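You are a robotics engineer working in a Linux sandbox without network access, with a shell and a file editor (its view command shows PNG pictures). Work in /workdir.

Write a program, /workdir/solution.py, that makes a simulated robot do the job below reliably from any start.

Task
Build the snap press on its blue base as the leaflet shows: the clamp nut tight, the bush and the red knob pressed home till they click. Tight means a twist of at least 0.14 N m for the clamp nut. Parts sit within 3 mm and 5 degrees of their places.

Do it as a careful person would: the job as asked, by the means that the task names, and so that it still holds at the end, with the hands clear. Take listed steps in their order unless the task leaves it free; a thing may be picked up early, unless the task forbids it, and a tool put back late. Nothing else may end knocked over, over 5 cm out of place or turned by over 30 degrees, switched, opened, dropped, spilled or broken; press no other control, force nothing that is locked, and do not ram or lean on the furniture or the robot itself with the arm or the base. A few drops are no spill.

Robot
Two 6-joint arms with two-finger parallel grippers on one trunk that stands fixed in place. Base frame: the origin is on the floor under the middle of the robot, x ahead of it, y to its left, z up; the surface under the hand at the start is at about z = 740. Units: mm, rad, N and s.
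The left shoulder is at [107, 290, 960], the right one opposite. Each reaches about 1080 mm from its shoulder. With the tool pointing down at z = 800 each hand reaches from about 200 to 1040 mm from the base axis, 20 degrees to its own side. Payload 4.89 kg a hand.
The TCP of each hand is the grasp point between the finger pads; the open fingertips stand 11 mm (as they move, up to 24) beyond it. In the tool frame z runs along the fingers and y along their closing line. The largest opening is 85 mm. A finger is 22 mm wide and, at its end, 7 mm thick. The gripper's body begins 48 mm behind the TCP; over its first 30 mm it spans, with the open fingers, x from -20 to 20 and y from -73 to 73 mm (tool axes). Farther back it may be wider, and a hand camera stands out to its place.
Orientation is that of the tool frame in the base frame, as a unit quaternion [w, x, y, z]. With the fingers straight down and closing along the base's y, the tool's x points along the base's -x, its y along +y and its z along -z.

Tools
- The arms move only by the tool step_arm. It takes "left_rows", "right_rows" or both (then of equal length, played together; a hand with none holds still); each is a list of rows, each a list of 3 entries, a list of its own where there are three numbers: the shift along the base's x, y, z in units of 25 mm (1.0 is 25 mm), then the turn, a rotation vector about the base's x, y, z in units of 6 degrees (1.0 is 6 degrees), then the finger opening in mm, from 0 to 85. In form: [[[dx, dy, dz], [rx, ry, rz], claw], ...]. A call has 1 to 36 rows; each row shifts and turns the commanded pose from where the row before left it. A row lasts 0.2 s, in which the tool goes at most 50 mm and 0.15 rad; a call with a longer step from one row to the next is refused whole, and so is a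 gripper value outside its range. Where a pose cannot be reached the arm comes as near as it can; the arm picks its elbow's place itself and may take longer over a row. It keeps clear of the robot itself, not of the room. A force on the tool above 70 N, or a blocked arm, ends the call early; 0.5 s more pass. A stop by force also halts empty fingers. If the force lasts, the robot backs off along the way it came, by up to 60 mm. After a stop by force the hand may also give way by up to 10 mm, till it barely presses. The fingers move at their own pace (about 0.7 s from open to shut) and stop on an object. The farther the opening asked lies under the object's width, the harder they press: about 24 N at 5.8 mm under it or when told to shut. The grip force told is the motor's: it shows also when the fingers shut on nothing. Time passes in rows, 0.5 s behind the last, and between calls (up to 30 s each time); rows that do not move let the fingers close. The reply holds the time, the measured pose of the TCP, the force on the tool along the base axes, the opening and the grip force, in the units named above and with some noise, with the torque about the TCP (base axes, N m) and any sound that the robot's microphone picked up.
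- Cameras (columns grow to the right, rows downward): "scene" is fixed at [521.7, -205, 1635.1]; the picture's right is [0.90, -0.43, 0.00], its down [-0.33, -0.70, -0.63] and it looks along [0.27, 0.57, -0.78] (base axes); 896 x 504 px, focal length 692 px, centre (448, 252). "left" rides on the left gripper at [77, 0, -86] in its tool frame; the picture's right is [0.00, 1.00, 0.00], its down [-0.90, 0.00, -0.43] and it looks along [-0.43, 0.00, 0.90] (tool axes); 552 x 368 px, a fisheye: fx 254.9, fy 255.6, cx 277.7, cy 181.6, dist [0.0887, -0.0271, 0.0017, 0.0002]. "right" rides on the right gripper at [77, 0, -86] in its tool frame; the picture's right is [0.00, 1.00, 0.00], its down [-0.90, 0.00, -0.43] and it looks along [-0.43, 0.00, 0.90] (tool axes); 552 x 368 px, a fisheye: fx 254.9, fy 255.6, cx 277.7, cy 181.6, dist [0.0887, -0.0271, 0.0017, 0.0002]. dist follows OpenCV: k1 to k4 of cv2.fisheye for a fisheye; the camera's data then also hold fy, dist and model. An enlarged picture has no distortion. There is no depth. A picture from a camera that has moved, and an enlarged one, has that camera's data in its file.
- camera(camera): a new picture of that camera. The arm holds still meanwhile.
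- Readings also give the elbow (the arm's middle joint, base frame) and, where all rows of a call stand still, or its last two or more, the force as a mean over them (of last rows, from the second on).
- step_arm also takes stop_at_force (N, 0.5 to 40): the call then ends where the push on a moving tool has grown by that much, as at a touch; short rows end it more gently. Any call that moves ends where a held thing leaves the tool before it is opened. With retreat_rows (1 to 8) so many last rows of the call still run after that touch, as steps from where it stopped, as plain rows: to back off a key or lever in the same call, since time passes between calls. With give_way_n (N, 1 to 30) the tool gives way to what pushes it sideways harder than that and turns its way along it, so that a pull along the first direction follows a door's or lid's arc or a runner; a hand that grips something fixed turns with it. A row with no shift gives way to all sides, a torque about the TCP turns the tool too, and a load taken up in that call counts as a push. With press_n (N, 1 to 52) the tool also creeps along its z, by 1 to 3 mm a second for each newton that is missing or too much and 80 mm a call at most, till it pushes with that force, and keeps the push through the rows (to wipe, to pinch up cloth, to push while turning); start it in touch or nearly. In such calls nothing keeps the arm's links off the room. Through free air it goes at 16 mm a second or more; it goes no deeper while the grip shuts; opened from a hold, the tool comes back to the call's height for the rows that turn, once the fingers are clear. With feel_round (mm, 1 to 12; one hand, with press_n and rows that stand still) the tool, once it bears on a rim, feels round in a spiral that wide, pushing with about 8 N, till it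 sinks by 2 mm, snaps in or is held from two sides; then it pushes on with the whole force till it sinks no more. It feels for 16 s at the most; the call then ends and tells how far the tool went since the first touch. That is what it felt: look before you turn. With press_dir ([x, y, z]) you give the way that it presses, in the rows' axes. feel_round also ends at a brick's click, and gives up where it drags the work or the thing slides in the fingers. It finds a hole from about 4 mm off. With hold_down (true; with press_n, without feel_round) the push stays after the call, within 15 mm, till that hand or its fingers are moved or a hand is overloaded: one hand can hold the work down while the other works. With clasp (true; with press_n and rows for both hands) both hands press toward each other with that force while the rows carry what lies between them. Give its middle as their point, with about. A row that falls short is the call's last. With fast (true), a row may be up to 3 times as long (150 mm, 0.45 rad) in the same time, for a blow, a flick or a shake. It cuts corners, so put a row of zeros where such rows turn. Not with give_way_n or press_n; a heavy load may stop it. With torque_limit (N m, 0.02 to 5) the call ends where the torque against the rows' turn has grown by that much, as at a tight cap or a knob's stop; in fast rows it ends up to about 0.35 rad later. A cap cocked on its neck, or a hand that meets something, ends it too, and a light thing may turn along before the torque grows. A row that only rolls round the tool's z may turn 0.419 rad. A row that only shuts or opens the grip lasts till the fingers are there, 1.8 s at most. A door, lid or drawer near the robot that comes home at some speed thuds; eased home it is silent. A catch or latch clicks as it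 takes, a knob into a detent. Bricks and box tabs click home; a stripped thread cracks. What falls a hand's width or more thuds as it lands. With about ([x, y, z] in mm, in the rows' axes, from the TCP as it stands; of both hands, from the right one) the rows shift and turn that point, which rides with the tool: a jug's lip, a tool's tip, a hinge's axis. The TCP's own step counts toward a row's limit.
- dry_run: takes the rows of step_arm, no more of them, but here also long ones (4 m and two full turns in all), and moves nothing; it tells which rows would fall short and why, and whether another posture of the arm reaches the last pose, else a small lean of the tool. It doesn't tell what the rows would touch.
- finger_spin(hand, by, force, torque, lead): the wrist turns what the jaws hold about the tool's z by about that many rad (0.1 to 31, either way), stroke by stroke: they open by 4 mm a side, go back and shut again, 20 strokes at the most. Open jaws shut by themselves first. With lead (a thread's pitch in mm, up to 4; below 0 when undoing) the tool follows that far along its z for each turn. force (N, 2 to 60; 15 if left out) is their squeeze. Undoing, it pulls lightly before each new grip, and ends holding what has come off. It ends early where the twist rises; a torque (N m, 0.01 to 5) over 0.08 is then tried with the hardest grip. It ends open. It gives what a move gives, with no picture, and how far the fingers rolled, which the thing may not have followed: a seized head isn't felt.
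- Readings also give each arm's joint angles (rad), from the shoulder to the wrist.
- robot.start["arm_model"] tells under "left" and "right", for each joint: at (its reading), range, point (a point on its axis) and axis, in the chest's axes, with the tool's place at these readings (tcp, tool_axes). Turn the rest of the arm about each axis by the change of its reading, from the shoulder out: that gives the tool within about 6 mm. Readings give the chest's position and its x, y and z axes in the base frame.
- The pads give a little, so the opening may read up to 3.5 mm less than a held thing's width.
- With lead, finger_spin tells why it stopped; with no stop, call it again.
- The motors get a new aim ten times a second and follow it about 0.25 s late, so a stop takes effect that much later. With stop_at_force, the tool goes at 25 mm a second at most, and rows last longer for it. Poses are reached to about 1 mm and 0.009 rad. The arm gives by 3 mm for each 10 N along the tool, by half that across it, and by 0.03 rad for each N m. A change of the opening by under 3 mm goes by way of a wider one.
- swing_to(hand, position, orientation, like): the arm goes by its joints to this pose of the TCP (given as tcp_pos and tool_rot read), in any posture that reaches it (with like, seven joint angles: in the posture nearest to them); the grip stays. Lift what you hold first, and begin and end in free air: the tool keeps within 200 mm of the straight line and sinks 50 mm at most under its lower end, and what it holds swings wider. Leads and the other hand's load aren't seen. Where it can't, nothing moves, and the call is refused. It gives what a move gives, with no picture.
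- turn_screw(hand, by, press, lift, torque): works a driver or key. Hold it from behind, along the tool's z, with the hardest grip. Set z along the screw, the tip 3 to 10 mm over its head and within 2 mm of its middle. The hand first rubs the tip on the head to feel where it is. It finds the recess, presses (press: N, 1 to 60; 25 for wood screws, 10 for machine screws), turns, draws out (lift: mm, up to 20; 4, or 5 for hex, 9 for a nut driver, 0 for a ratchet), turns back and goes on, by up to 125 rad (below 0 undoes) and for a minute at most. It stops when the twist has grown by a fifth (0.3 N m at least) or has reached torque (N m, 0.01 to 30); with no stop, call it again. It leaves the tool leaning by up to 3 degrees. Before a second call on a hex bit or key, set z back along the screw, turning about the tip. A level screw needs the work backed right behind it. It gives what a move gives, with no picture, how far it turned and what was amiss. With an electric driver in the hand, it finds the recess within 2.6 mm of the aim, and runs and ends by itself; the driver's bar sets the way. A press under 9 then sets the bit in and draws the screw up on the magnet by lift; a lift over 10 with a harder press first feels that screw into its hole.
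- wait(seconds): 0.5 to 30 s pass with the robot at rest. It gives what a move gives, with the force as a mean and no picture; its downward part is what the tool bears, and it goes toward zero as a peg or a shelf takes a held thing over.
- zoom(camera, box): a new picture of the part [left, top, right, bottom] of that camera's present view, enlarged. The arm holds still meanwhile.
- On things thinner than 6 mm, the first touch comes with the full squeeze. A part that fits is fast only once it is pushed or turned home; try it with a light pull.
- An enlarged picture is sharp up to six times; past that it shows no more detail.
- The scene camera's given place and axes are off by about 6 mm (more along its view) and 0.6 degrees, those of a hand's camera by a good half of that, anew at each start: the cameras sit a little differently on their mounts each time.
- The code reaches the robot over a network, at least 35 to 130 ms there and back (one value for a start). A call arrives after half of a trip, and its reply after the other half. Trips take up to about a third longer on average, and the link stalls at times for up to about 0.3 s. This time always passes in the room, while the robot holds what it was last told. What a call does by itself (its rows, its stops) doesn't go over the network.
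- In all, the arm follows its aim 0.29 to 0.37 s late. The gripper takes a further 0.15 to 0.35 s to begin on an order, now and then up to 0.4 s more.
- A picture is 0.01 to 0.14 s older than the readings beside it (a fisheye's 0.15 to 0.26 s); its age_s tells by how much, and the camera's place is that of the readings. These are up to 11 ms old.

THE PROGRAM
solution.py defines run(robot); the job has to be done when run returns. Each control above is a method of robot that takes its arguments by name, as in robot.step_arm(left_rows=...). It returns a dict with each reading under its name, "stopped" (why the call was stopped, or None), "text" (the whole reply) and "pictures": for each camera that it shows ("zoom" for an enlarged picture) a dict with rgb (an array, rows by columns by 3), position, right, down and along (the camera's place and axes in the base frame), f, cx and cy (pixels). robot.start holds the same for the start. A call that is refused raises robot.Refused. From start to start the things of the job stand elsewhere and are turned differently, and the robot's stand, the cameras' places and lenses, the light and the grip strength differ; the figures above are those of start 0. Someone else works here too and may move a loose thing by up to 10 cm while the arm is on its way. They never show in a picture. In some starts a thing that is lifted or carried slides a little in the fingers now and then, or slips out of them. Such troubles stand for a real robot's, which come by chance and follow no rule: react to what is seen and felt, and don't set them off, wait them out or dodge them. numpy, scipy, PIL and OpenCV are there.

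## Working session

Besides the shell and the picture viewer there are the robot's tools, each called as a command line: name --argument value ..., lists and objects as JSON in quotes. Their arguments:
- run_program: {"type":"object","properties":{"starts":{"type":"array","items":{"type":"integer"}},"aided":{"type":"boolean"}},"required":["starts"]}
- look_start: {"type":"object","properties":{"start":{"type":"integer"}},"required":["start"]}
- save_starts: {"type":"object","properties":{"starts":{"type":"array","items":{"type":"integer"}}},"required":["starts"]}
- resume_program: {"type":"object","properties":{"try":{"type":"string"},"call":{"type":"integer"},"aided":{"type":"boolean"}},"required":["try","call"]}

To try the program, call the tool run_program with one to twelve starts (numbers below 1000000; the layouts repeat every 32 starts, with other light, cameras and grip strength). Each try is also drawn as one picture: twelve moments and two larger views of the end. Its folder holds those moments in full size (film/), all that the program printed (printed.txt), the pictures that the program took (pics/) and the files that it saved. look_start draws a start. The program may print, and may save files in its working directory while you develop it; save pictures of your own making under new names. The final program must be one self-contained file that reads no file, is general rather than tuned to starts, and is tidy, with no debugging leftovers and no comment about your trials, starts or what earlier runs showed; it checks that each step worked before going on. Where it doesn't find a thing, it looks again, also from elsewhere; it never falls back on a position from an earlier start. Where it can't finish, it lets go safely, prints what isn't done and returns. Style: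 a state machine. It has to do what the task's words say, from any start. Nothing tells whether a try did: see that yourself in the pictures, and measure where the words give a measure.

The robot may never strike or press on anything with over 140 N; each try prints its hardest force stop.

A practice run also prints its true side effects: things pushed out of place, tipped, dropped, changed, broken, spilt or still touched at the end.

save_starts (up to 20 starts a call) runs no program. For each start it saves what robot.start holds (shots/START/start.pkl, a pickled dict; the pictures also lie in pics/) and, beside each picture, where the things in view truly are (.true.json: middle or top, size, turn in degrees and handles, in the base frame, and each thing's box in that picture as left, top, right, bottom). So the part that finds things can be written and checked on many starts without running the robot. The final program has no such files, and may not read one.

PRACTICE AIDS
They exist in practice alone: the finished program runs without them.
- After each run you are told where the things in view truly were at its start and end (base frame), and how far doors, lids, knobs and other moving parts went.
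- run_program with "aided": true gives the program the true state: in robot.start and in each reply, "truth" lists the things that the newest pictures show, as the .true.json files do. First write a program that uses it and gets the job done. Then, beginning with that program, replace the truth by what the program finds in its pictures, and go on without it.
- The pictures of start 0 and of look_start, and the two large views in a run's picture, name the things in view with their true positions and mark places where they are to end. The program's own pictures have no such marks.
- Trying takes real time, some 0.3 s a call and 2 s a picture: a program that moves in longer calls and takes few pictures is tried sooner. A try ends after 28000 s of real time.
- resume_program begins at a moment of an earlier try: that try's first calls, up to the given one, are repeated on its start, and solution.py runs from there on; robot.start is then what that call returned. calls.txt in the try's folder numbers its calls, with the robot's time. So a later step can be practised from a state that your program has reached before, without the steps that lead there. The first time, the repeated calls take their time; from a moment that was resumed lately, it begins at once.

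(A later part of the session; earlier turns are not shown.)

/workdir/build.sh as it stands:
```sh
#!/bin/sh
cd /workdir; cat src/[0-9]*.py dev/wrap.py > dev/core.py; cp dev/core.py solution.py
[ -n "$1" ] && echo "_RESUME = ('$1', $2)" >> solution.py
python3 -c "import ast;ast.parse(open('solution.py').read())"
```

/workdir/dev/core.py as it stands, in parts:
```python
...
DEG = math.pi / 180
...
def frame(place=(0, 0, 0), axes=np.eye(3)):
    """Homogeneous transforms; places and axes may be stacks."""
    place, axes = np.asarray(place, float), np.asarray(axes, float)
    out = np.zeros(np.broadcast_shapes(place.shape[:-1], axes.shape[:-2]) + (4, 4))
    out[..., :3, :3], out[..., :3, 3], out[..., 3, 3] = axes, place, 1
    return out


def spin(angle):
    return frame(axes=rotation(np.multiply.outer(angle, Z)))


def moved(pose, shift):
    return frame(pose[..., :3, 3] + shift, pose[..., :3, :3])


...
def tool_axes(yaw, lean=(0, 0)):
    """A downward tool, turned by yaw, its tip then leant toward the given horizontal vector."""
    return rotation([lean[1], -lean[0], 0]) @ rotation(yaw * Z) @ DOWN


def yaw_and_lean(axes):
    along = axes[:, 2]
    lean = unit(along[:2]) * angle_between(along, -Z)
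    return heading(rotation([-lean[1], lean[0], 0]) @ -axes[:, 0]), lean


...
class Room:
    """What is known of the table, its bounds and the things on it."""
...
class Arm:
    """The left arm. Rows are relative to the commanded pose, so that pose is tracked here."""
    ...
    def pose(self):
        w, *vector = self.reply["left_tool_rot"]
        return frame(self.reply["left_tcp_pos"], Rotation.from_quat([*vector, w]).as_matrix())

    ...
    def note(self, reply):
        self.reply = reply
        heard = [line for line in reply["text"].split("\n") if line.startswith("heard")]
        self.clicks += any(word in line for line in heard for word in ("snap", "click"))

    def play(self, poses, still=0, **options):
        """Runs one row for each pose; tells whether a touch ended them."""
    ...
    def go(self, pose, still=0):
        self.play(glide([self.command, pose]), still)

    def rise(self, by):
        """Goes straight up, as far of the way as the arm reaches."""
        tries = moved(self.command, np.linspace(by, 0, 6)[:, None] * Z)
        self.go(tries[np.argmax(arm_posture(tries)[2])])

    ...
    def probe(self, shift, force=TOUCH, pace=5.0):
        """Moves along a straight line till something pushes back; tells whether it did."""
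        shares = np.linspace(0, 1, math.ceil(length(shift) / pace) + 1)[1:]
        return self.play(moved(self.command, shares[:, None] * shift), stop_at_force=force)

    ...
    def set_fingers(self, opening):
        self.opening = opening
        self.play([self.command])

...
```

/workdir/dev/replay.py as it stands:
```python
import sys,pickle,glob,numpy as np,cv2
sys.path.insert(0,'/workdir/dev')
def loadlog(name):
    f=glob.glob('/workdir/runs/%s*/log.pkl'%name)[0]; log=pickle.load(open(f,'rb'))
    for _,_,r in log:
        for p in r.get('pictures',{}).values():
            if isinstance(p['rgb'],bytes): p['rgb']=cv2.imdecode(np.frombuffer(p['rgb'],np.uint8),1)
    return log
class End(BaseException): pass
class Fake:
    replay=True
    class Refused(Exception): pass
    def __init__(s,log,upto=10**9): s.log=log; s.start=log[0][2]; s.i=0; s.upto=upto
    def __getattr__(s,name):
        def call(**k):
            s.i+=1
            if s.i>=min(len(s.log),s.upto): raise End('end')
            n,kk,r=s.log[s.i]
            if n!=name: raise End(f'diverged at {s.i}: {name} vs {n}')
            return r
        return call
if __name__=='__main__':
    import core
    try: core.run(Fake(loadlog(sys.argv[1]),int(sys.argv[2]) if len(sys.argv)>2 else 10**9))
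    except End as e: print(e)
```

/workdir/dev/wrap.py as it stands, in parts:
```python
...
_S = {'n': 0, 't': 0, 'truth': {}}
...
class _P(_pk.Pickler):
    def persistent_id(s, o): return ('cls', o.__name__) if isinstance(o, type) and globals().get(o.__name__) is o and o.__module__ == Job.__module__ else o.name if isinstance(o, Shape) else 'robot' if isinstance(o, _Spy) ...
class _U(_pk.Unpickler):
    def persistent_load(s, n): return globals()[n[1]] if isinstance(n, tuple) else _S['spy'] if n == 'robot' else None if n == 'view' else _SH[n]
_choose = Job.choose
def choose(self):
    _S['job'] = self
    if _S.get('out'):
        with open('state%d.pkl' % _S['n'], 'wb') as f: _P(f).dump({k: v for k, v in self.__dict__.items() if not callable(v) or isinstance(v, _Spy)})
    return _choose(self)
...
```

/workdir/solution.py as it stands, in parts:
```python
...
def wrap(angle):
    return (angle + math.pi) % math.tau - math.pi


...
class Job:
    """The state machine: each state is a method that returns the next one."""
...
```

```bash
cd /workdir/dev; python3 - <<'E'
s=open('/workdir/dev/wrap.py').read()
s=s.replace("    def persistent_id(s, o): return o.name","    def persistent_id(s, o): return ('cls', o.__name__) if isinstance(o, type) and globals().get(o.__name__) is o and o.__module__ == Job.__module__ else o.name")
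s=s.replace("    def persistent_load(s, n): return ","    def persistent_load(s, n): return globals()[n[1]] if isinstance(n, tuple) else ")
s=s.replace("    if _S.get('out'):\n        with open('state%d.pkl' % _S['n'], 'wb') as f: _P(f).dump(self.__dict__)",
"""    if _S.get('out'):
        with open('state%d.pkl' % _S['n'], 'wb') as f: _P(f).dump({k: v for k, v in self.__dict__.items() if not callable(v) or isinstance(v, _Spy)})""")
open('/workdir/dev/wrap.py','w').write(s)
E
../build.sh; mkdir -p /tmp/w && cd /tmp/w && cat > t.py <<'E'
import sys,runpy; sys.path.insert(0,'/workdir/dev')
from replay import *
g=runpy.run_path('/workdir/solution.py')
class R(Fake): pass
try: g['run'](R(loadlog('020_start0'),50))
except End as e: print(e)
E
python3 t.py; ls -la
```

```text
real 62 cpu 43
end
total 12852
drwxr-xr-x 2 agent agent    4096 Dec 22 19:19 .
drwxrwxrwt 5 root  root     4096 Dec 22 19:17 ..
-rw-r--r-- 1 agent agent 9881870 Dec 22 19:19 log.pkl
-rw-r--r-- 1 agent agent 3259644 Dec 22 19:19 state43.pkl
-rw-r--r-- 1 agent agent     203 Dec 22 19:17 t.py
-rw-r--r-- 1 agent agent    2741 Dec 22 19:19 trace.txt
```

run_program --starts '[0,3]' --aided true

```text
start 0: the program ran to its end; ended at 785 s after 372 calls; force stops 0; side effects: none; picture: runs/021_start0/film.png
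truly, at the start (base frame, mm): lower die middle [730.0, 384.0, 748.0], turned -28.0 degrees; column spacer middle [912.0, 224.0, 763.0], turned -171.0 degrees; press head middle [957.0, 95.0, 753.0], turned -86.0 degrees; return spring middle [810.0, 91.0, 755.0], turned -15.0 degrees; press ram middle [807.0, 522.0, 795.0], turned -119.0 degrees; clamp nut middle [680.0, 203.0, 748.0], turned -131.0 degrees; guide bush middle [851.0, 209.0, 754.0], turned -54.0 degrees; palm knob middle [612.0, 199.0, 755.0], turned 105.0 degrees; form slice middle [718.0, -53.0, 750.0], turned -97.0 degrees; form neck middle [772.0, 32.0, 759.0], turned -90.0 degrees; form slice middle [717.0, -173.0, 750.0], turned -91.0 degrees; form slice middle [822.0, -53.0, 750.0], turned -90.0 degrees
truly, at the end (base frame, mm): lower die middle [827.0, 347.0, 764.0], turned -28.0 degrees; column spacer middle [826.0, 262.0, 779.0], turned 175.0 degrees; press head middle [827.0, 305.0, 814.0], turned -90.0 degrees; return spring middle [826.0, 348.0, 851.0], turned -45.0 degrees; press ram middle [827.0, 347.0, 839.0], turned -105.0 degrees; clamp nut middle [827.0, 262.0, 836.0], turned -129.0 degrees; guide bush middle [827.0, 347.0, 821.0], turned -17.0 degrees; palm knob middle [827.0, 348.0, 891.0], turned 76.0 degrees; snap press leaflet middle [1095.0, 320.0, 873.0], turned -91.0 degrees; ram block middle [828.0, 510.0, 757.0], turned -29.0 degrees
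the press is built
real 876 cpu 103

start 3: the program ran to its end; ended at 759 s after 341 calls; force stops 0; side effects: none; picture: runs/021_start3/film.png
truly, at the start (base frame, mm): lower die middle [556.0, 281.0, 748.0], turned 104.0 degrees; column spacer middle [576.0, 417.0, 763.0], turned -43.0 degrees; press head middle [755.0, 191.0, 753.0], turned -106.0 degrees; return spring middle [618.0, 514.0, 755.0], turned -25.0 degrees; press ram middle [714.0, 517.0, 795.0], turned -62.0 degrees; clamp nut middle [522.0, 193.0, 748.0], turned -9.0 degrees; guide bush middle [626.0, 216.0, 754.0], turned 64.0 degrees; palm knob middle [510.0, 491.0, 755.0], turned 149.0 degrees; form slice middle [568.0, -3.0, 750.0], turned -97.0 degrees; form neck middle [622.0, 82.0, 759.0], turned -90.0 degrees; form slice middle [567.0, -123.0, 750.0], turned -91.0 degrees; form slice middle [672.0, -3.0, 750.0], turned -90.0 degrees
truly, at the end (base frame, mm): lower die middle [677.0, 397.0, 764.0], turned 90.0 degrees; column spacer middle [677.0, 312.0, 779.0], turned -28.0 degrees; press head middle [677.0, 355.0, 814.0], turned -90.0 degrees; return spring middle [677.0, 397.0, 851.0], turned 64.0 degrees; press ram middle [677.0, 398.0, 839.0], turned 14.0 degrees; clamp nut middle [677.0, 312.0, 836.0], turned -1.0 degrees; guide bush middle [677.0, 397.0, 821.0], turned 79.0 degrees; palm knob middle [677.0, 399.0, 891.0], turned 149.0 degrees; snap press leaflet middle [926.0, 293.0, 873.0], turned -93.0 degrees; ram block middle [736.0, 529.0, 757.0], turned 28.0 degrees; column collar middle [557.0, -218.0, 745.0], turned -90.0 degrees; form slice middle [567.0, -123.0, 750.0], turned -91.0 degrees
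the press is built
real 816 cpu 101
```

```bash
cd /workdir; for s in 0 3; do sed -n '/approach guide bush/,$p' runs/021_start$s/trace.txt | grep -vE "== (choose|check|pick|fit|approach)" | cut -c1-250; echo; done
```

```text
[221 546s] plan guide bush pick <851.0 209.9 785.9 t180.0 y150> lean 0.01 goal <826.9 346.9 805.7 t1.7 y0> in hand <-0.0 0.0 44.8 t180.0 y180> True place <826.9 348.3 850.4 t178.3 y-180>
[223 553s] confirm guide bush <850.9 209.2 741.2 t0.0 y-0> 0.87 [-0.07 -0.72  0.05]
[224 553s] plan guide bush pick <850.9 209.2 786.0 t180.0 y150> lean 0.02 goal <826.9 346.9 805.7 t1.7 y0> in hand <-0.0 0.0 44.8 t180.0 y180> True place <826.9 348.3 850.4 t178.3 y-180>
[242 581s] in hand guide bush <826.3 349.5 838.4 t1.8 y0> 0.83 moved [-0.55  0.03  0.6 ] [ 0.    1.08 -0.  ]
[249 589s]     step_arm [826.8, 347.8, 870.8] F [0.0, 0.6, 0.6] gap 27.90 ['stopped in row 6 (left hand): TOUCH']
[249 589s] lowered 19.45 [ 0.27 -0.28 19.45]
[251 590s] in hand guide bush <826.2 347.8 840.0 t1.8 y0> 0.83 moved [ 1.07 -0.02 -0.98] [ 0.01 -0.73  0.  ]
[258 598s]     step_arm [828.6, 348.1, 870.5] F [-0.1, 0.3, 0.9] gap 27.90 ['stopped in row 6 (left hand): TOUCH']
[258 598s] lowered 20.13 [ 0.67 -0.17 20.13]
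[259 604s]     step_arm [826.7, 348.0, 851.6] F [0.1, -0.3, 0.6] gap 27.40 ['the left tool went since the first touch: [-1.8, -0.3, -19.1]', 'heard: snap', 'stopped in row 2 (left hand): it sank and bears again, or is held from two sides']
[259 604s] felt 1.22 [-1.32 -0.09  1.22]
[261 606s] == press_home guide bush
[265 614s] measure guide bush <827.1 346.6 808.0 t2.1 y90> 0.83 off [ 0.17 -0.3   2.33]
[265 614s] plan return spring pick <810.2 91.4 774.8 t180.0 y-150> lean 0.01 goal <827.1 347.7 837.0 t1.7 y0> in hand <-0.0 0.0 33.7 t180.0 y180> True place <827.2 348.7 870.7 t178.3 y-180>
[267 621s] confirm return spring <810.0 90.5 741.1 t0.0 y-0> 0.79 [-0.15 -0.9  -0.03]
[268 621s] plan return spring pick <810.0 90.5 774.8 t180.0 y-150> lean 0.02 goal <827.1 347.7 837.0 t1.7 y0> in hand <-0.0 0.0 33.7 t180.0 y180> True place <827.2 348.7 870.7 t178.3 y-180>
[285 647s] in hand return spring <828.3 347.5 846.6 t1.7 y-0> 0.79 moved [-1.22  0.07  2.29] [-0.    0.33 -0.  ]
[291 654s] lowered -1.85 [-0.06 -0.01 -1.85]
[297 664s] measure return spring <826.1 347.8 835.9 t0.8 y90> 0.84 off [-1.06  0.14 -1.03]
[297 664s] plan press ram pick <808.8 512.8 842.9 t150.0 y105> lean 30.02 goal <827.0 345.9 789.5 t1.7 y-60> in hand <-41.2 0.0 89.1 t150.0 y180> True place <831.5 341.2 887.4 t151.4 y120>
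[299 668s] confirm press ram <807.2 522.1 745.1 t0.4 y-0> 0.83 [0.65 0.71 0.03]
[300 668s] plan press ram pick <809.3 513.0 842.8 t149.7 y105> lean 30.29 goal <827.0 345.9 789.5 t1.7 y-60> in hand <-41.2 0.0 89.1 t150.0 y180> True place <831.5 341.2 887.4 t151.4 y120>
[313 689s] in hand press ram <824.9 346.7 879.7 t1.6 y-60> 0.77 moved [ 0.35  0.07 -0.24] [0.  0.1 0. ]
[321 706s]     step_arm [832.7, 339.3, 887.0] F [-0.3, 1.7, 1.9] gap 23.60 ['stopped in row 6 (left hand): TOUCH']
[321 706s] lowered -0.24 [ 0.95 -0.5  -0.24]
[327 716s] measure press ram <827.8 345.7 788.5 t1.3 y90> 0.66 off [ 0.72 -0.27 -1.01]
[327 716s] plan palm knob pick <612.0 199.5 767.7 t180.0 y-150> lean 0.00 goal <827.7 347.6 876.0 t1.7 y0> in hand <-0.0 0.0 26.6 t180.0 y180> True place <827.8 348.4 902.5 t178.3 y-180>
[329 724s] confirm palm knob <611.7 199.4 741.1 t0.0 y-0> 0.84 [-0.27 -0.12 -0.  ]
[330 724s] plan palm knob pick <611.7 199.4 767.7 t180.0 y-150> lean 0.00 goal <827.7 347.6 876.0 t1.7 y0> in hand <-0.0 0.0 26.6 t180.0 y180> True place <827.8 348.4 902.5 t178.3 y-180>
[348 752s] in hand palm knob <830.0 346.5 901.7 t2.9 y0> 0.83 moved [-1.04  0.01  1.44] [-0.  -2.1  0. ]
[355 760s]     step_arm [827.1, 348.3, 918.0] F [-0.4, 1.0, 1.3] gap 43.20 ['stopped in row 7 (left hand): TOUCH']
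[355 760s] lowered 13.48 [-0.02 -0.23 13.48]
[357 761s] in hand palm knob <827.7 348.4 901.9 t1.9 y0> 0.85 moved [ 0.18  0.   -0.22] [-0.    0.52  0.  ]
[360 765s]     step_arm [827.0, 347.6, 918.0] F [-0.4, -0.3, 1.2] gap 43.20 ['stopped in row 6 (left hand): TOUCH']
[360 765s] lowered 13.71 [-0.1  -0.81 13.71]
[361 768s]     step_arm [827.1, 348.1, 917.7] F [0.1, -0.1, -0.5] gap 43.20 ['the left tool went since the first touch: [-0.1, 0.4, 0.0]', 'heard: pop', 'stopped in row 2 (left hand): it sank and bears again, or is held from two sides']
[361 768s] felt 13.41 [ 0.12 -0.31 13.41]
[363 769s] in hand palm knob <826.6 347.8 902.7 t2.2 y0> 0.83 moved [ 0.71  0.01 -0.94] [-0.    1.82 -0.  ]
[365 773s]     step_arm [827.7, 348.7, 904.1] F [0.0, 0.8, 1.4] gap 43.20 ['heard: snap, snap', 'stopped in row 11 (left hand): TOUCH']
[365 773s] lowered 0.77 [0.13 0.38 0.77]
[367 776s] == press_home palm knob
[371 783s] measure palm knob <827.4 348.1 877.6 t1.5 y90> 0.95 off [-0.39  0.48  1.6 ]
[371 783s] == inspect palm knob
[371 783s] == withdraw palm knob
[372 785s] TRUTH [('die', [827.0, 347.0, 764.0], 0), ('spacer', [826.0, 262.0, 779.0], 0), ('head', [827.0, 305.0, 814.0], 1), ('spring', [826.0, 348.0, 851.0], 1), ('ram', [827.0, 347.0, 839.0], 1), ('nut', [827.0, 262.0, 836.0], 0), ('bush', [827.0

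[206 530s] plan guide bush pick <625.5 216.1 785.3 t180.0 y-180> lean 0.02 goal <676.9 396.9 805.5 t0.7 y15> in hand <-0.0 0.0 44.8 t180.0 y180> True place <676.9 397.5 850.3 t179.3 y-165>
[208 538s] confirm guide bush <625.6 216.0 740.5 t0.0 y0> 0.84 [ 0.05 -0.08  0.03]
[209 538s] plan guide bush pick <625.6 216.0 785.4 t180.0 y-180> lean 0.03 goal <676.9 396.9 805.5 t0.7 y15> in hand <-0.0 0.0 44.8 t180.0 y180> True place <676.9 397.5 850.3 t179.3 y-165>
[227 566s] in hand guide bush <677.6 397.1 838.8 t0.7 y15> 0.81 moved [0.07 0.03 0.  ] [ 0.   -0.36  0.  ]
[234 575s]     step_arm [678.3, 398.3, 870.3] F [-0.1, 0.3, 1.0] gap 28.00 ['stopped in row 6 (left hand): TOUCH']
[234 575s] lowered 19.80 [ 0.56  0.46 19.8 ]
[236 576s] in hand guide bush <677.0 397.3 838.1 t1.0 y15> 0.81 moved [-0.02  0.03  0.07] [ 0.   -0.03  0.  ]
[243 586s]     step_arm [678.0, 397.7, 852.4] F [-1.0, -2.1, -0.6] gap 28.00 ['heard: snap', 'stopped in row 14 (left hand): TOUCH']
[243 586s] lowered 1.83 [ 0.18 -0.02  1.83]
[245 589s] == press_home guide bush
[249 596s] measure guide bush <676.8 396.8 807.4 t1.8 y90> 0.76 off [-0.19 -0.12  1.99]
[249 596s] plan return spring pick <617.0 510.7 774.0 t170.0 y105> lean 9.99 goal <677.2 397.5 836.4 t0.7 y15> in hand <-3.6 0.0 33.4 t170.0 y180> True place <679.3 398.5 870.0 t169.8 y-165>
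[251 602s] confirm return spring <618.0 514.3 740.5 t0.0 y-0> 0.89 [ 1.61  1.47 -0.02]
[252 602s] plan return spring pick <618.6 512.2 774.0 t170.0 y105> lean 10.00 goal <677.2 397.5 836.4 t0.7 y15> in hand <-3.6 0.0 33.4 t170.0 y180> True place <679.3 398.5 870.0 t169.8 y-165>
[269 630s] in hand return spring <676.8 398.0 848.3 t0.7 y15> 0.80 moved [-0.27  0.05  0.75] [ 0.   -0.13  0.  ]
[276 638s]     step_arm [679.8, 398.1, 870.3] F [0.1, 0.4, 0.6] gap 21.30 ['stopped in row 3 (left hand): TOUCH']
[276 638s] lowered -0.84 [ 0.55 -0.37 -0.84]
[282 648s] measure return spring <677.5 397.2 836.1 t1.2 y90> 0.88 off [ 0.28 -0.28 -0.3 ]
[282 648s] plan press ram pick <716.7 513.8 838.8 t160.1 y135> lean 19.95 goal <676.5 396.3 789.0 t0.7 y30> in hand <-28.2 0.0 90.2 t160.0 y180> True place <680.2 399.7 883.3 t159.6 y-150>
[284 655s] confirm press ram <714.5 516.9 744.5 t0.3 y-0> 0.78 [0.84 0.19 0.02]
[285 655s] plan press ram pick <717.1 513.9 838.9 t160.2 y135> lean 19.81 goal <676.5 396.3 789.0 t0.7 y30> in hand <-28.2 0.0 90.2 t160.0 y180> True place <680.2 399.7 883.3 t159.6 y-150>
[297 678s] in hand press ram <676.8 398.0 876.9 t0.6 y30> 0.63 moved [-0.39  0.08  1.02] [ 0.02 -0.89  0.  ]
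[303 693s] lowered -1.52 [ 0.17  0.56 -1.52]
[309 703s] measure press ram <677.0 397.7 787.8 t0.3 y90> 0.62 off [ 0.5   1.39 -1.13]
[309 703s] plan palm knob pick <512.4 489.8 767.1 t180.0 y165> lean 0.01 goal <677.2 398.1 875.3 t0.7 y15> in hand <3.5 0.0 26.6 t180.0 y180> True place <680.6 399.4 901.9 t179.3 y-165>
[311 710s] confirm palm knob <510.0 491.5 740.5 t0.0 y-0> 0.90 [0.94 0.71 0.02]
[312 710s] plan palm knob pick <506.6 490.6 767.1 t180.0 y-165> lean 0.01 goal <677.2 398.1 875.3 t0.7 y15> in hand <-3.5 0.0 26.6 t180.0 y180> True place <673.8 397.5 901.9 t179.3 y-165>
[314 716s] confirm palm knob <509.8 491.7 740.5 t0.0 y-0> 0.88 [-0.12  0.27  0.02]
[315 716s] plan palm knob pick <506.5 490.8 767.1 t180.0 y-165> lean 0.01 goal <677.2 398.1 875.3 t0.7 y15> in hand <-3.5 0.0 26.6 t180.0 y180> True place <673.8 397.5 901.9 t179.3 y-165>
[330 740s] in hand palm knob <676.6 398.0 899.4 t0.7 y15> 0.81 moved [-0.25  0.02  0.12] [0.  0.1 0. ]
[334 747s]     step_arm [674.5, 397.7, 903.3] F [0.2, -0.2, 0.3] gap 43.70 ['heard: snap', 'stopped in row 11 (left hand): TOUCH']
[334 747s] lowered 0.98 [ 0.35 -0.14  0.98]
[336 750s] == press_home palm knob
[340 757s] measure palm knob <677.3 398.2 876.7 t0.9 y90> 0.94 off [0.08 0.13 1.33]
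[340 757s] == inspect palm knob
[340 757s] == withdraw palm knob
[341 759s] TRUTH [('die', [677.0, 397.0, 764.0], 0), ('spacer', [677.0, 312.0, 779.0], 0), ('head', [677.0, 355.0, 814.0], 1), ('spring', [677.0, 397.0, 851.0], 1), ('ram', [677.0, 398.0, 839.0], 1), ('nut', [677.0, 312.0, 836.0], 0), ('bush', [677.0
```

View /workdir/runs/021_start3/film.png

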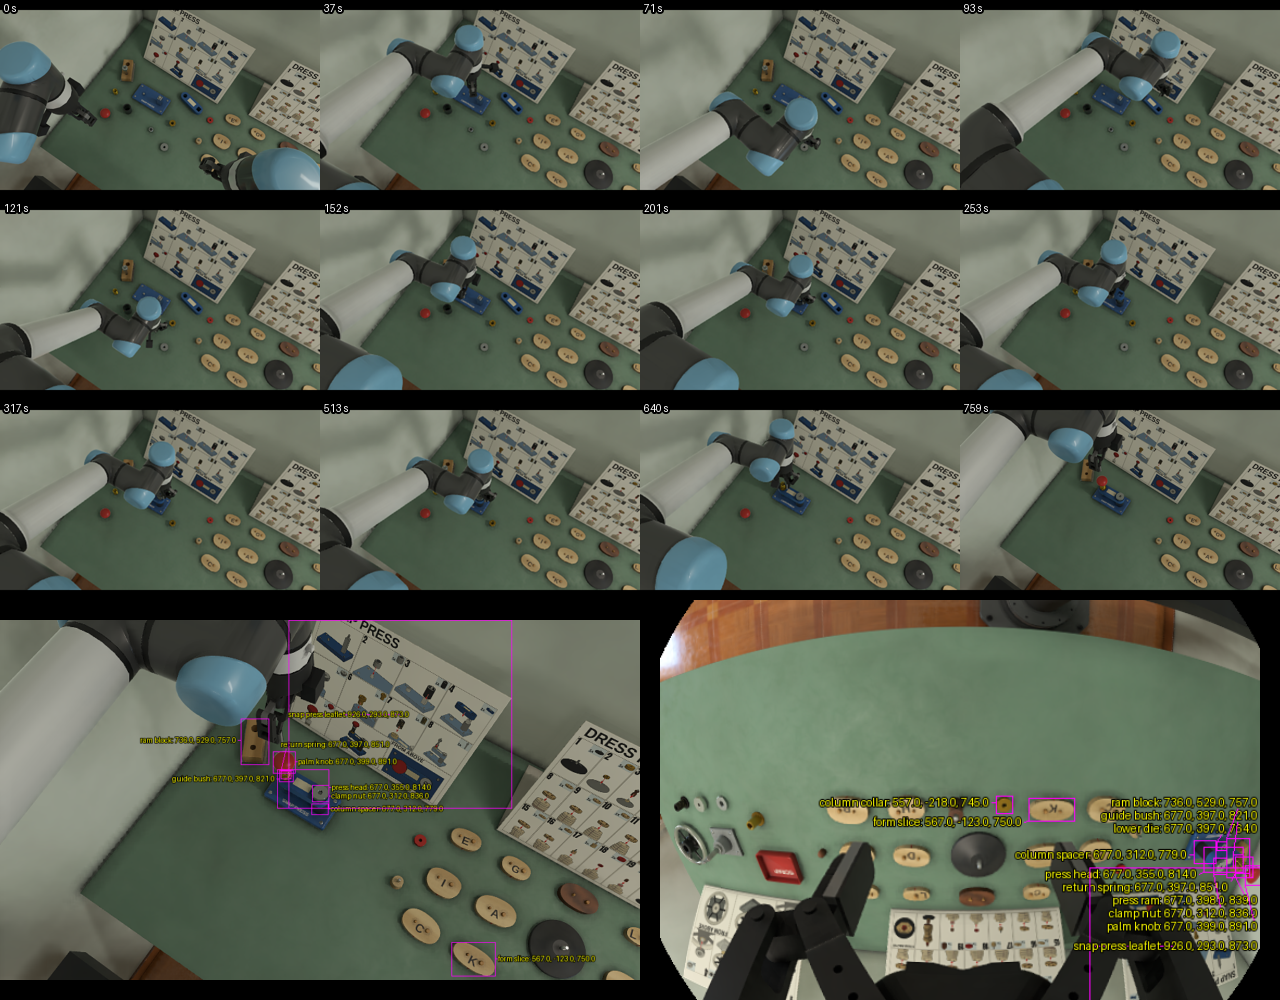

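```bash
cd /workdir/dev; cat > tt.py <<'E'
import sys
from replay import *
log=loadlog(sys.argv[1]); a,b=int(sys.argv[2]),int(sys.argv[3]); names=sys.argv[4:]
last=None
for i in range(a,min(b+1,len(log))):
    n,k,r=log[i]
    T=[(t['name'].split()[-1],[int(v) for v in t['centre']],t['tilt'],[int(v) for v in t['foot_top_z']]) for t in r.get('truth',[]) if t['name'].split()[-1] in names]
    ex=[l for l in r.get('text','').split('\n') if l.startswith('heard')]
    if T!=last or ex: print(i,n,r.get('left_tcp_pos'),r.get('left_force'),ex,*T)
    last=T
E
python3 tt.py 021_start0 257 265 bush head; python3 tt.py 021_start0 353 372 bush head ram knob spring
```

```text
257 step_arm [827.9, 349.3, 875.5] [0.2, -0.5, 0.2] [] ('head', [827, 305, 815], 1, [800, 829]) ('bush', [828, 348, 844], 2, [829, 859])
258 step_arm [828.6, 348.1, 870.5] [-0.1, 0.3, 0.9] [] ('head', [827, 305, 814], 1, [800, 829]) ('bush', [828, 347, 839], 2, [824, 854])
259 step_arm [826.7, 348.0, 851.6] [0.1, -0.3, 0.6] ['heard: snap'] ('head', [827, 305, 814], 1, [800, 829]) ('bush', [827, 347, 821], 1, [806, 836])
260 step_arm [826.4, 347.8, 850.5] [-0.3, 0.6, 0.4] [] ('head', [827, 305, 815], 1, [800, 829]) ('bush', [827, 347, 821], 1, [807, 836])
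353 step_arm [827.0, 349.2, 921.9] [0.5, 0.6, 0.0] [] ('head', [827, 305, 814], 1, [800, 829]) ('spring', [826, 348, 851], 1, [836, 866]) ('ram', [827, 347, 839], 1, [788, 890]) ('bush', [827, 347, 821], 1, [807, 836]) ('knob', [826, 349, 908], 3, [892, 924])
354 step_arm [826.7, 348.1, 923.3] [0.7, 0.3, -0.7] [] ('head', [827, 305, 814], 1, [800, 829]) ('spring', [826, 348, 851], 1, [836, 866]) ('ram', [827, 347, 839], 1, [788, 890]) ('bush', [827, 347, 821], 1, [807, 836]) ('knob', [826, 348, 910], 3, [894, 926])
355 step_arm [827.1, 348.3, 918.0] [-0.4, 1.0, 1.3] [] ('head', [827, 305, 814], 1, [800, 829]) ('spring', [826, 348, 851], 1, [835, 866]) ('ram', [827, 347, 839], 1, [787, 890]) ('bush', [827, 347, 821], 1, [806, 836]) ('knob', [826, 348, 904], 3, [888, 921])
356 step_arm [827.4, 349.3, 930.2] [-0.5, -0.1, 0.0] [] ('head', [827, 305, 814], 1, [800, 829]) ('spring', [826, 348, 851], 1, [835, 866]) ('ram', [827, 347, 839], 1, [788, 890]) ('bush', [827, 347, 821], 1, [806, 836]) ('knob', [827, 349, 917], 3, [901, 933])
358 step_arm [827.1, 346.9, 922.3] [0.6, -0.2, 0.6] [] ('head', [827, 305, 814], 1, [800, 829]) ('spring', [826, 348, 851], 1, [835, 866]) ('ram', [827, 347, 839], 1, [788, 890]) ('bush', [827, 347, 821], 1, [806, 836]) ('knob', [827, 347, 909], 2, [893, 924])
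359 step_arm [827.1, 348.9, 922.7] [-0.3, 0.2, 0.2] [] ('head', [827, 305, 814], 1, [800, 829]) ('spring', [826, 348, 851], 1, [835, 866]) ('ram', [827, 347, 839], 1, [788, 890]) ('bush', [827, 347, 821], 1, [806, 836]) ('knob', [827, 349, 909], 2, [893, 925])
360 step_arm [827.0, 347.6, 918.0] [-0.4, -0.3, 1.2] [] ('head', [827, 305, 814], 1, [800, 829]) ('spring', [826, 348, 851], 1, [835, 866]) ('ram', [827, 347, 839], 1, [787, 890]) ('bush', [827, 347, 821], 1, [806, 836]) ('knob', [826, 347, 904], 2, [889, 920])
361 step_arm [827.1, 348.1, 917.7] [0.1, -0.1, -0.5] ['heard: pop'] ('head', [827, 305, 814], 1, [800, 829]) ('spring', [826, 348, 851], 1, [835, 866]) ('ram', [827, 347, 839], 1, [787, 890]) ('bush', [827, 347, 821], 1, [806, 836]) ('knob', [827, 348, 904], 2, [889, 920])
362 step_arm [827.0, 348.5, 930.1] [0.6, 0.3, -1.2] [] ('head', [827, 305, 814], 1, [800, 829]) ('spring', [826, 348, 851], 1, [835, 866]) ('ram', [827, 347, 839], 1, [787, 890]) ('bush', [827, 347, 821], 1, [806, 836]) ('knob', [826, 348, 917], 2, [901, 932])
364 step_arm [827.5, 348.7, 921.8] [-0.6, 0.3, 0.2] [] ('head', [827, 305, 814], 1, [800, 829]) ('spring', [826, 348, 851], 1, [835, 866]) ('ram', [827, 347, 839], 1, [787, 890]) ('bush', [827, 347, 821], 1, [806, 836]) ('knob', [827, 348, 908], 1, [893, 923])
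365 step_arm [827.7, 348.7, 904.1] [0.0, 0.8, 1.4] ['heard: snap, snap'] ('head', [827, 305, 814], 1, [800, 829]) ('spring', [826, 348, 851], 1, [835, 866]) ('ram', [827, 347, 839], 1, [788, 890]) ('bush', [827, 347, 821], 1, [806, 836]) ('knob', [827, 348, 891], 1, [876, 905])
366 step_arm [827.7, 348.7, 904.1] [0.2, 0.1, 0.0] [] ('head', [827, 305, 814], 1, [800, 829]) ('spring', [826, 348, 851], 1, [835, 866]) ('ram', [827, 347, 839], 1, [788, 890]) ('bush', [827, 347, 821], 1, [806, 836]) ('knob', [827, 348, 891], 1, [876, 906])
```

```bash
cd /workdir/dev; python3 - <<'E'
from replay import *
np.set_printoptions(suppress=True,precision=2)
from scipy.spatial.transform import Rotation as R
log=loadlog('021_start0')
for a,b in((242,250),(251,259),(348,356)):
    prev=None
    for i in range(a-1,b):
        n,k,r=log[i]
        if n!='step_arm': continue
        p=np.array(r['left_tcp_pos']); d=np.sum([x[0] for x in k['left_rows']],0)*25
        q=r['left_tool_rot']
        print(i,len(k['left_rows']),'cmd',d,'moved',None if prev is None else p-prev,q); prev=p
    print()
E
```

```text
241 12 cmd [-22.74 140.35  79.4 ] moved None [0.0, -0.001, 1.0, -0.013]
243 2 cmd [-0.95 -0.25 -7.4 ] moved [-0.5 -1.1 -7.4] [0.011, -0.001, 1.0, -0.013]
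244 1 cmd [ 0.1  -0.55 -0.39] moved [-0.6 -0.9 -0.2] [0.011, -0.001, 1.0, -0.013]
245 1 cmd [ 0.52  0.08 -0.25] moved [ 1.  -0.3 -1.1] [0.011, -0.001, 1.0, -0.013]
246 1 cmd [-0.18  0.29  0.52] moved [0.  0.1 0.1] [0.011, -0.001, 1.0, -0.013]
247 1 cmd [-0.18  0.22  0.45] moved [0.5 0.8 0.8] [0.011, -0.001, 1.0, -0.013]
248 1 cmd [-0.53 -0.34 -0.11] moved [-0.1  0.  -0.1] [0.011, -0.001, 1.0, -0.013]
249 14 cmd [ -0.02  -0.79 -26.79] moved [-0.4 -1.5 -5.4] [0.011, -0.001, 1.0, -0.013]

250 1 cmd [ 0.01  0.39 13.34] moved None [0.011, -0.001, 1.0, -0.013]
252 2 cmd [ 1.59  0.06 -8.96] moved [ 0.3  0.7 -9.5] [0.004, -0.001, 1.0, -0.016]
253 1 cmd [ 0.74 -0.43 -0.03] moved [ 1.1 -0.4 -0.3] [0.004, -0.001, 1.0, -0.015]
254 1 cmd [-0.03 -0.21  0.18] moved [0.  0.1 0.1] [0.004, -0.001, 1.0, -0.015]
255 1 cmd [-0.03 -0.28  0.11] moved [ 1.  -0.7 -0.1] [0.004, -0.001, 1.0, -0.015]
256 1 cmd [-0.73  0.21  0.18] moved [-1.4 -0.4 -0.2] [0.004, -0.001, 1.0, -0.015]
257 1 cmd [0.25 0.49 0.32] moved [0.3 1.  0.8] [0.004, -0.001, 1.0, -0.016]
258 14 cmd [ -0.02  -0.79 -26.79] moved [ 0.7 -1.2 -5. ] [0.004, -0.001, 1.0, -0.015]

347 19 cmd [215.79 146.71 143.48] moved None [0.001, -0.002, 1.0, -0.016]
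349 2 cmd [-0.58 -0.21 -6.52] moved [-0.9  0.4 -6.9] [-0.019, -0.002, 1.0, -0.016]
350 1 cmd [-0.12  0.89 -0.2 ] moved [0.  0.1 0. ] [-0.019, -0.002, 1.0, -0.016]
351 1 cmd [-0.12  0.82 -0.2 ] moved [ 0.6  0.9 -1.3] [-0.019, -0.002, 1.0, -0.016]
352 1 cmd [-0.54  0.19  0.71] moved [-0.9  0.2  2.6] [-0.019, -0.002, 1.0, -0.016]
353 1 cmd [ 0.09  0.05 -1.11] moved [ 0.   0.2 -2.7] [-0.019, -0.002, 1.0, -0.016]
354 1 cmd [ 0.09 -0.09  0.78] moved [-0.3 -1.1  1.4] [-0.019, -0.002, 1.0, -0.016]
355 11 cmd [ -0.02  -0.61 -20.49] moved [ 0.4  0.2 -5.3] [-0.019, -0.002, 1.0, -0.016]
```

```bash
cd /workdir; ls runs/021_start0/*.pkl; cat > /tmp/exp.py <<'E'

def _run(robot):
    room=Room(); arm=Arm(robot,room)
    def tr(m):
        print(m,arm.pose[:3,3],arm.reply['left_force'],[l for l in arm.reply['text'].split('\n') if 'heard' in l],[(t['name'][-4:],t['foot_top_z'],t['tilt']) for t in arm.reply.get('truth',[]) if t['name'] in ('guide bush','palm knob')])
    arm.opening=0
    top=np.array([827,348,906.])
    T=frame(top+(24+15)*Z,tool_axes(0))
    arm.go(moved(T,40*Z)); arm.go(T); tr('over')
    for f in (5,10,20,35):
        arm.probe(-35*Z,force=f,pace=1.5); tr('push%d'%f); arm.go(T); tr('  up')
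    S=moved(T,-30*X); arm.go(S); S=moved(S,-31*Z); arm.go(S)
    arm.go(moved(S,-10*X))
    for f in (2,4,7):
        arm.probe(20*X,force=f,pace=1); tr('side%d'%f); arm.go(moved(S,-10*X)); tr('  back')
    arm.rise(40); arm.go(T)
    for f in (5,15):
        arm.probe(-35*Z,force=f,pace=1.5); tr('push%d'%f); arm.go(T); tr('  up')
E
sed -i 's/S=moved(T,-30\*X); arm.go(S); S=moved(S,-31\*Z); arm.go(S)/S=moved(T,-38*X); arm.go(S); S=moved(S,-31*Z); arm.go(S)/; s/    arm.go(moved(S,-10\*X))$//; s/arm.go(moved(S,-10\*X)); tr/arm.go(S); tr/' /tmp/exp.py; cat dev/core.py /tmp/exp.py > solution.py
```

```text
runs/021_start0/log.pkl
runs/021_start0/state106.pkl
runs/021_start0/state131.pkl
runs/021_start0/state169.pkl
runs/021_start0/state221.pkl
runs/021_start0/state265.pkl
runs/021_start0/state297.pkl
runs/021_start0/state327.pkl
runs/021_start0/state371.pkl
runs/021_start0/state42.pkl
runs/021_start0/state76.pkl
```

resume_program --try "021_start0" --call 372 --aided true

```text
start 0: the program ran to its end; ended at 839 s after 24 calls; force stops 0; side effects: none; picture: runs/022_start0/film.png
truly, at the start (base frame, mm): lower die middle [730.0, 384.0, 748.0], turned -28.0 degrees; column spacer middle [912.0, 224.0, 763.0], turned -171.0 degrees; press head middle [957.0, 95.0, 753.0], turned -86.0 degrees; return spring middle [810.0, 91.0, 755.0], turned -15.0 degrees; press ram middle [807.0, 522.0, 795.0], turned -119.0 degrees; clamp nut middle [680.0, 203.0, 748.0], turned -131.0 degrees; guide bush middle [851.0, 209.0, 754.0], turned -54.0 degrees; palm knob middle [612.0, 199.0, 755.0], turned 105.0 degrees; form slice middle [718.0, -53.0, 750.0], turned -97.0 degrees; form neck middle [772.0, 32.0, 759.0], turned -90.0 degrees;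 form slice middle [717.0, -173.0, 750.0], turned -91.0 degrees; form slice middle [822.0, -53.0, 750.0], turned -90.0 degrees
truly, at the end (base frame, mm): lower die middle [827.0, 347.0, 764.0], turned -28.0 degrees; column spacer middle [826.0, 262.0, 779.0], turned 175.0 degrees; press head middle [827.0, 305.0, 815.0], turned -90.0 degrees; return spring middle [827.0, 348.0, 851.0], turned -44.0 degrees; press ram middle [828.0, 348.0, 839.0], turned -103.0 degrees; clamp nut middle [827.0, 262.0, 836.0], turned -129.0 degrees; guide bush middle [827.0, 347.0, 821.0], turned -15.0 degrees; palm knob middle [828.0, 349.0, 890.0], turned 77.0 degrees; ram block middle [828.0, 510.0, 757.0], turned -29.0 degrees; snap press leaflet middle [1095.0, 320.0, 873.0], turned -91.0 degrees; form neck middle [772.0, 32.0, 759.0], turned -90.0 degrees; neck disc middle [882.0, 32.0, 744.0], turned -90.0 degrees; form slice middle [822.0, -53.0, 750.0], turned -90.0 degrees
over [827.  347.8 944.3] [0.6, 0.2, -0.1] [] [('bush', [806.0, 836.0], 1), ('knob', [876.0, 906.0], 1)]
push5 [827.8 347.8 928.9] [0.1, 0.2, 1.2] [] [('bush', [806.0, 836.0], 1), ('knob', [876.0, 905.0], 1)]
  up [828.4 347.7 945. ] [0.5, -0.1, -0.1] [] [('bush', [806.0, 836.0], 1), ('knob', [876.0, 906.0], 1)]
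push10 [828.1 348.5 929. ] [0.2, 0.1, 1.0] [] [('bush', [806.0, 836.0], 1), ('knob', [875.0, 905.0], 1)]
  up [827.3 348.6 944.4] [0.4, -0.2, 0.7] [] [('bush', [806.0, 836.0], 1), ('knob', [876.0, 906.0], 1)]
push20 [828.2 348.9 928.8] [-0.9, -0.1, 3.5] [] [('bush', [806.0, 836.0], 1), ('knob', [875.0, 905.0], 2)]
  up [827.2 349.3 942.2] [0.0, 0.6, -0.4] [] [('bush', [806.0, 836.0], 1), ('knob', [876.0, 906.0], 1)]
push35 [828.5 348.9 928.6] [-1.4, 0.2, 5.4] ['heard: pop'] [('bush', [806.0, 836.0], 2), ('knob', [875.0, 905.0], 2)]
  up [827.8 348.4 942.3] [-0.5, 0.1, -0.1] ['heard: snap'] [('bush', [806.0, 836.0], 1), ('knob', [876.0, 906.0], 1)]
side2 [796.3 348.6 911.2] [0.3, 0.9, -0.3] ['heard: pop'] [('bush', [806.0, 836.0], 1), ('knob', [875.0, 906.0], 2)]
  back [789.6 348.4 911.2] [-0.1, -0.4, 0.1] [] [('bush', [806.0, 836.0], 1), ('knob', [875.0, 905.0], 1)]
side4 [804.6 348.4 911.3] [-1.8, 0.0, 0.6] [] [('bush', [806.0, 839.0], 6), ('knob', [873.0, 910.0], 8)]
  back [789.8 349.5 910.2] [-0.4, 0.4, 0.3] [] [('bush', [807.0, 837.0], 1), ('knob', [876.0, 907.0], 1)]
side7 [805.9 348.2 911.3] [-3.6, 0.3, 0.2] [] [('bush', [806.0, 839.0], 7), ('knob', [873.0, 910.0], 9)]
  back [791.  349.1 911.2] [0.5, 0.4, -0.4] [] [('bush', [807.0, 837.0], 2), ('knob', [876.0, 907.0], 2)]
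push5 [827.1 348.3 929.1] [-0.9, 0.4, 2.5] ['heard: snap'] [('bush', [806.0, 836.0], 2), ('knob', [875.0, 906.0], 2)]
  up [828.3 348.1 944.4] [-0.1, 0.8, -0.4] [] [('bush', [806.0, 836.0], 1), ('knob', [875.0, 906.0], 1)]
push15 [827.7 348.4 928.7] [-0.1, 0.0, 2.0] ['heard: pop'] [('bush', [806.0, 836.0], 1), ('knob', [875.0, 905.0], 2)]
  up [827.7 348.5 944.2] [0.5, -1.1, 0.0] [] [('bush', [806.0, 836.0], 1), ('knob', [875.0, 906.0], 1)]
real 83 cpu 2
```

```bash
cd /workdir; grep -n "finger_spin" runs/021_start3/calls.txt; cat > /tmp/exp.py <<'E'

def _run(robot):
    room=Room(); arm=Arm(robot,room)
    def yaw(): return [t['yaw'] for t in arm.reply.get('truth',[]) if t['name']=='clamp nut']
    def ramp(top,step):
        arm.set_fingers(0); y0=yaw_and_lean(arm.pose[:3,:3])[0]; out=[]
        for k in range(40):
            arm.play([arm.command@spin(step*DEG)],still=3)
            h=[l for l in arm.reply['text'].split('\n') if 'heard' in l]
            out.append('%.1f:%.2f%s%s'%((yaw_and_lean(arm.pose[:3,:3])[0]-y0)/DEG,arm.reply['left_moment'][2],yaw(),h or ''))
            if abs(arm.reply['left_moment'][2])>top or h: break
        print(*out); arm.set_fingers(50)
    print(yaw()); ramp(0.22,0.6)
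    arm.note(robot.finger_spin(hand="left", by=3, force=15, torque=0.3, lead=1.25)); arm.command=arm.pose
    print(arm.reply['text'].split('\n')[-3:],yaw())
    ramp(0.36,0.6)
    ramp(1.5,3)
E
cat dev/core.py /tmp/exp.py > solution.py
```

```text
195:195 405.3 s finger_spin
196:196 473.6 s finger_spin
197:197 512.9 s finger_spin
```

resume_program --try "017_start0" --call 211 --aided true

```text
start 0: the program ran to its end; ended at 587 s after 55 calls; force stops 0; side effects: none; picture: runs/023_start0/film.png
truly, at the start (base frame, mm): lower die middle [730.0, 384.0, 748.0], turned -28.0 degrees; column spacer middle [912.0, 224.0, 763.0], turned -171.0 degrees; press head middle [957.0, 95.0, 753.0], turned -86.0 degrees; return spring middle [810.0, 91.0, 755.0], turned -15.0 degrees; press ram middle [807.0, 522.0, 795.0], turned -119.0 degrees; clamp nut middle [680.0, 203.0, 748.0], turned -131.0 degrees; guide bush middle [851.0, 209.0, 754.0], turned -54.0 degrees; palm knob middle [612.0, 199.0, 755.0], turned 105.0 degrees; form slice middle [718.0, -53.0, 750.0], turned -97.0 degrees; form neck middle [772.0, 32.0, 759.0], turned -90.0 degrees; form slice middle [717.0, -173.0, 750.0], turned -91.0 degrees; form slice middle [822.0, -53.0, 750.0], turned -90.0 degrees
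truly, at the end (base frame, mm): lower die middle [827.0, 347.0, 764.0], turned -28.0 degrees; column spacer middle [827.0, 262.0, 779.0], turned 173.0 degrees; press head middle [827.0, 305.0, 815.0], turned -90.0 degrees; return spring middle [810.0, 91.0, 755.0], turned -15.0 degrees; press ram middle [807.0, 522.0, 795.0], turned -119.0 degrees; clamp nut middle [827.0, 262.0, 836.0], turned -134.0 degrees; guide bush middle [851.0, 209.0, 754.0], turned -54.0 degrees; palm knob middle [612.0, 199.0, 755.0], turned 105.0 degrees; form neck middle [772.0, 32.0, 759.0], turned -90.0 degrees; neck disc middle [882.0, 32.0, 744.0], turned -90.0 degrees; ram block middle [828.0, 510.0, 757.0], turned -29.0 degrees; snap press leaflet middle [1095.0, 320.0, 873.0], turned -91.0 degrees; form slice middle [822.0, -53.0, 750.0], turned -90.0 degrees; form slice middle [718.0, -53.0, 750.0], turned -97.0 degrees; form slice middle [936.0, -53.0, 750.0], turned -83.0 degrees; form slice middle [828.0, -173.0, 750.0], turned -84.0 degrees
[-130.0]
-0.2:0.17[-131.0] -0.8:0.19[-131.0] -1.5:0.16[-131.0] -1.6:0.19[-131.0] -2.2:0.23[-132.0]
['fingers rolled: 0.0', 'strokes: 2', 'stopped: the twist at the wrist rose to the torque asked for'] [-134.0]
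-0.1:0.18[-134.0] -0.5:0.34[-134.0] -0.9:0.40[-134.0]
-2.3:0.26[-134.0] -5.6:0.24[-134.0] -8.5:0.19[-134.0] -11.4:0.23[-134.0] -14.9:0.14[-134.0] -17.9:0.08[-134.0] -20.9:0.00[-134.0] -23.8:0.19[-134.0] -26.1:0.35[-134.0] -29.3:0.37[-134.0] -32.4:0.32[-134.0] -35.5:0.23[-134.0] -38.7:0.21[-134.0] -41.5:0.18[-134.0] -44.9:0.12[-134.0] -48.0:0.08[-134.0] -50.8:0.05[-134.0] -53.6:0.16[-134.0] -56.2:0.33[-134.0] -59.4:0.34[-134.0] -62.6:0.25[-134.0] -65.5:0.26[-134.0] -68.4:0.19[-134.0] -71.8:0.15[-134.0] -74.8:0.09[-134.0] -77.8:0.08[-134.0] -80.7:0.01[-134.0] -83.6:0.15[-134.0] -86.3:0.37[-134.0] -89.5:0.31[-134.0] -92.3:0.32[-134.0] -95.6:0.24[-134.0] -98.9:0.25[-134.0] -101.5:0.17[-134.0] -104.6:0.14[-134.0] -108.1:0.11[-134.0] -110.8:-0.04[-134.0] -113.8:0.21[-134.0] -116.3:0.38[-134.0] -119.2:0.37[-134.0]
real 136 cpu 1
```

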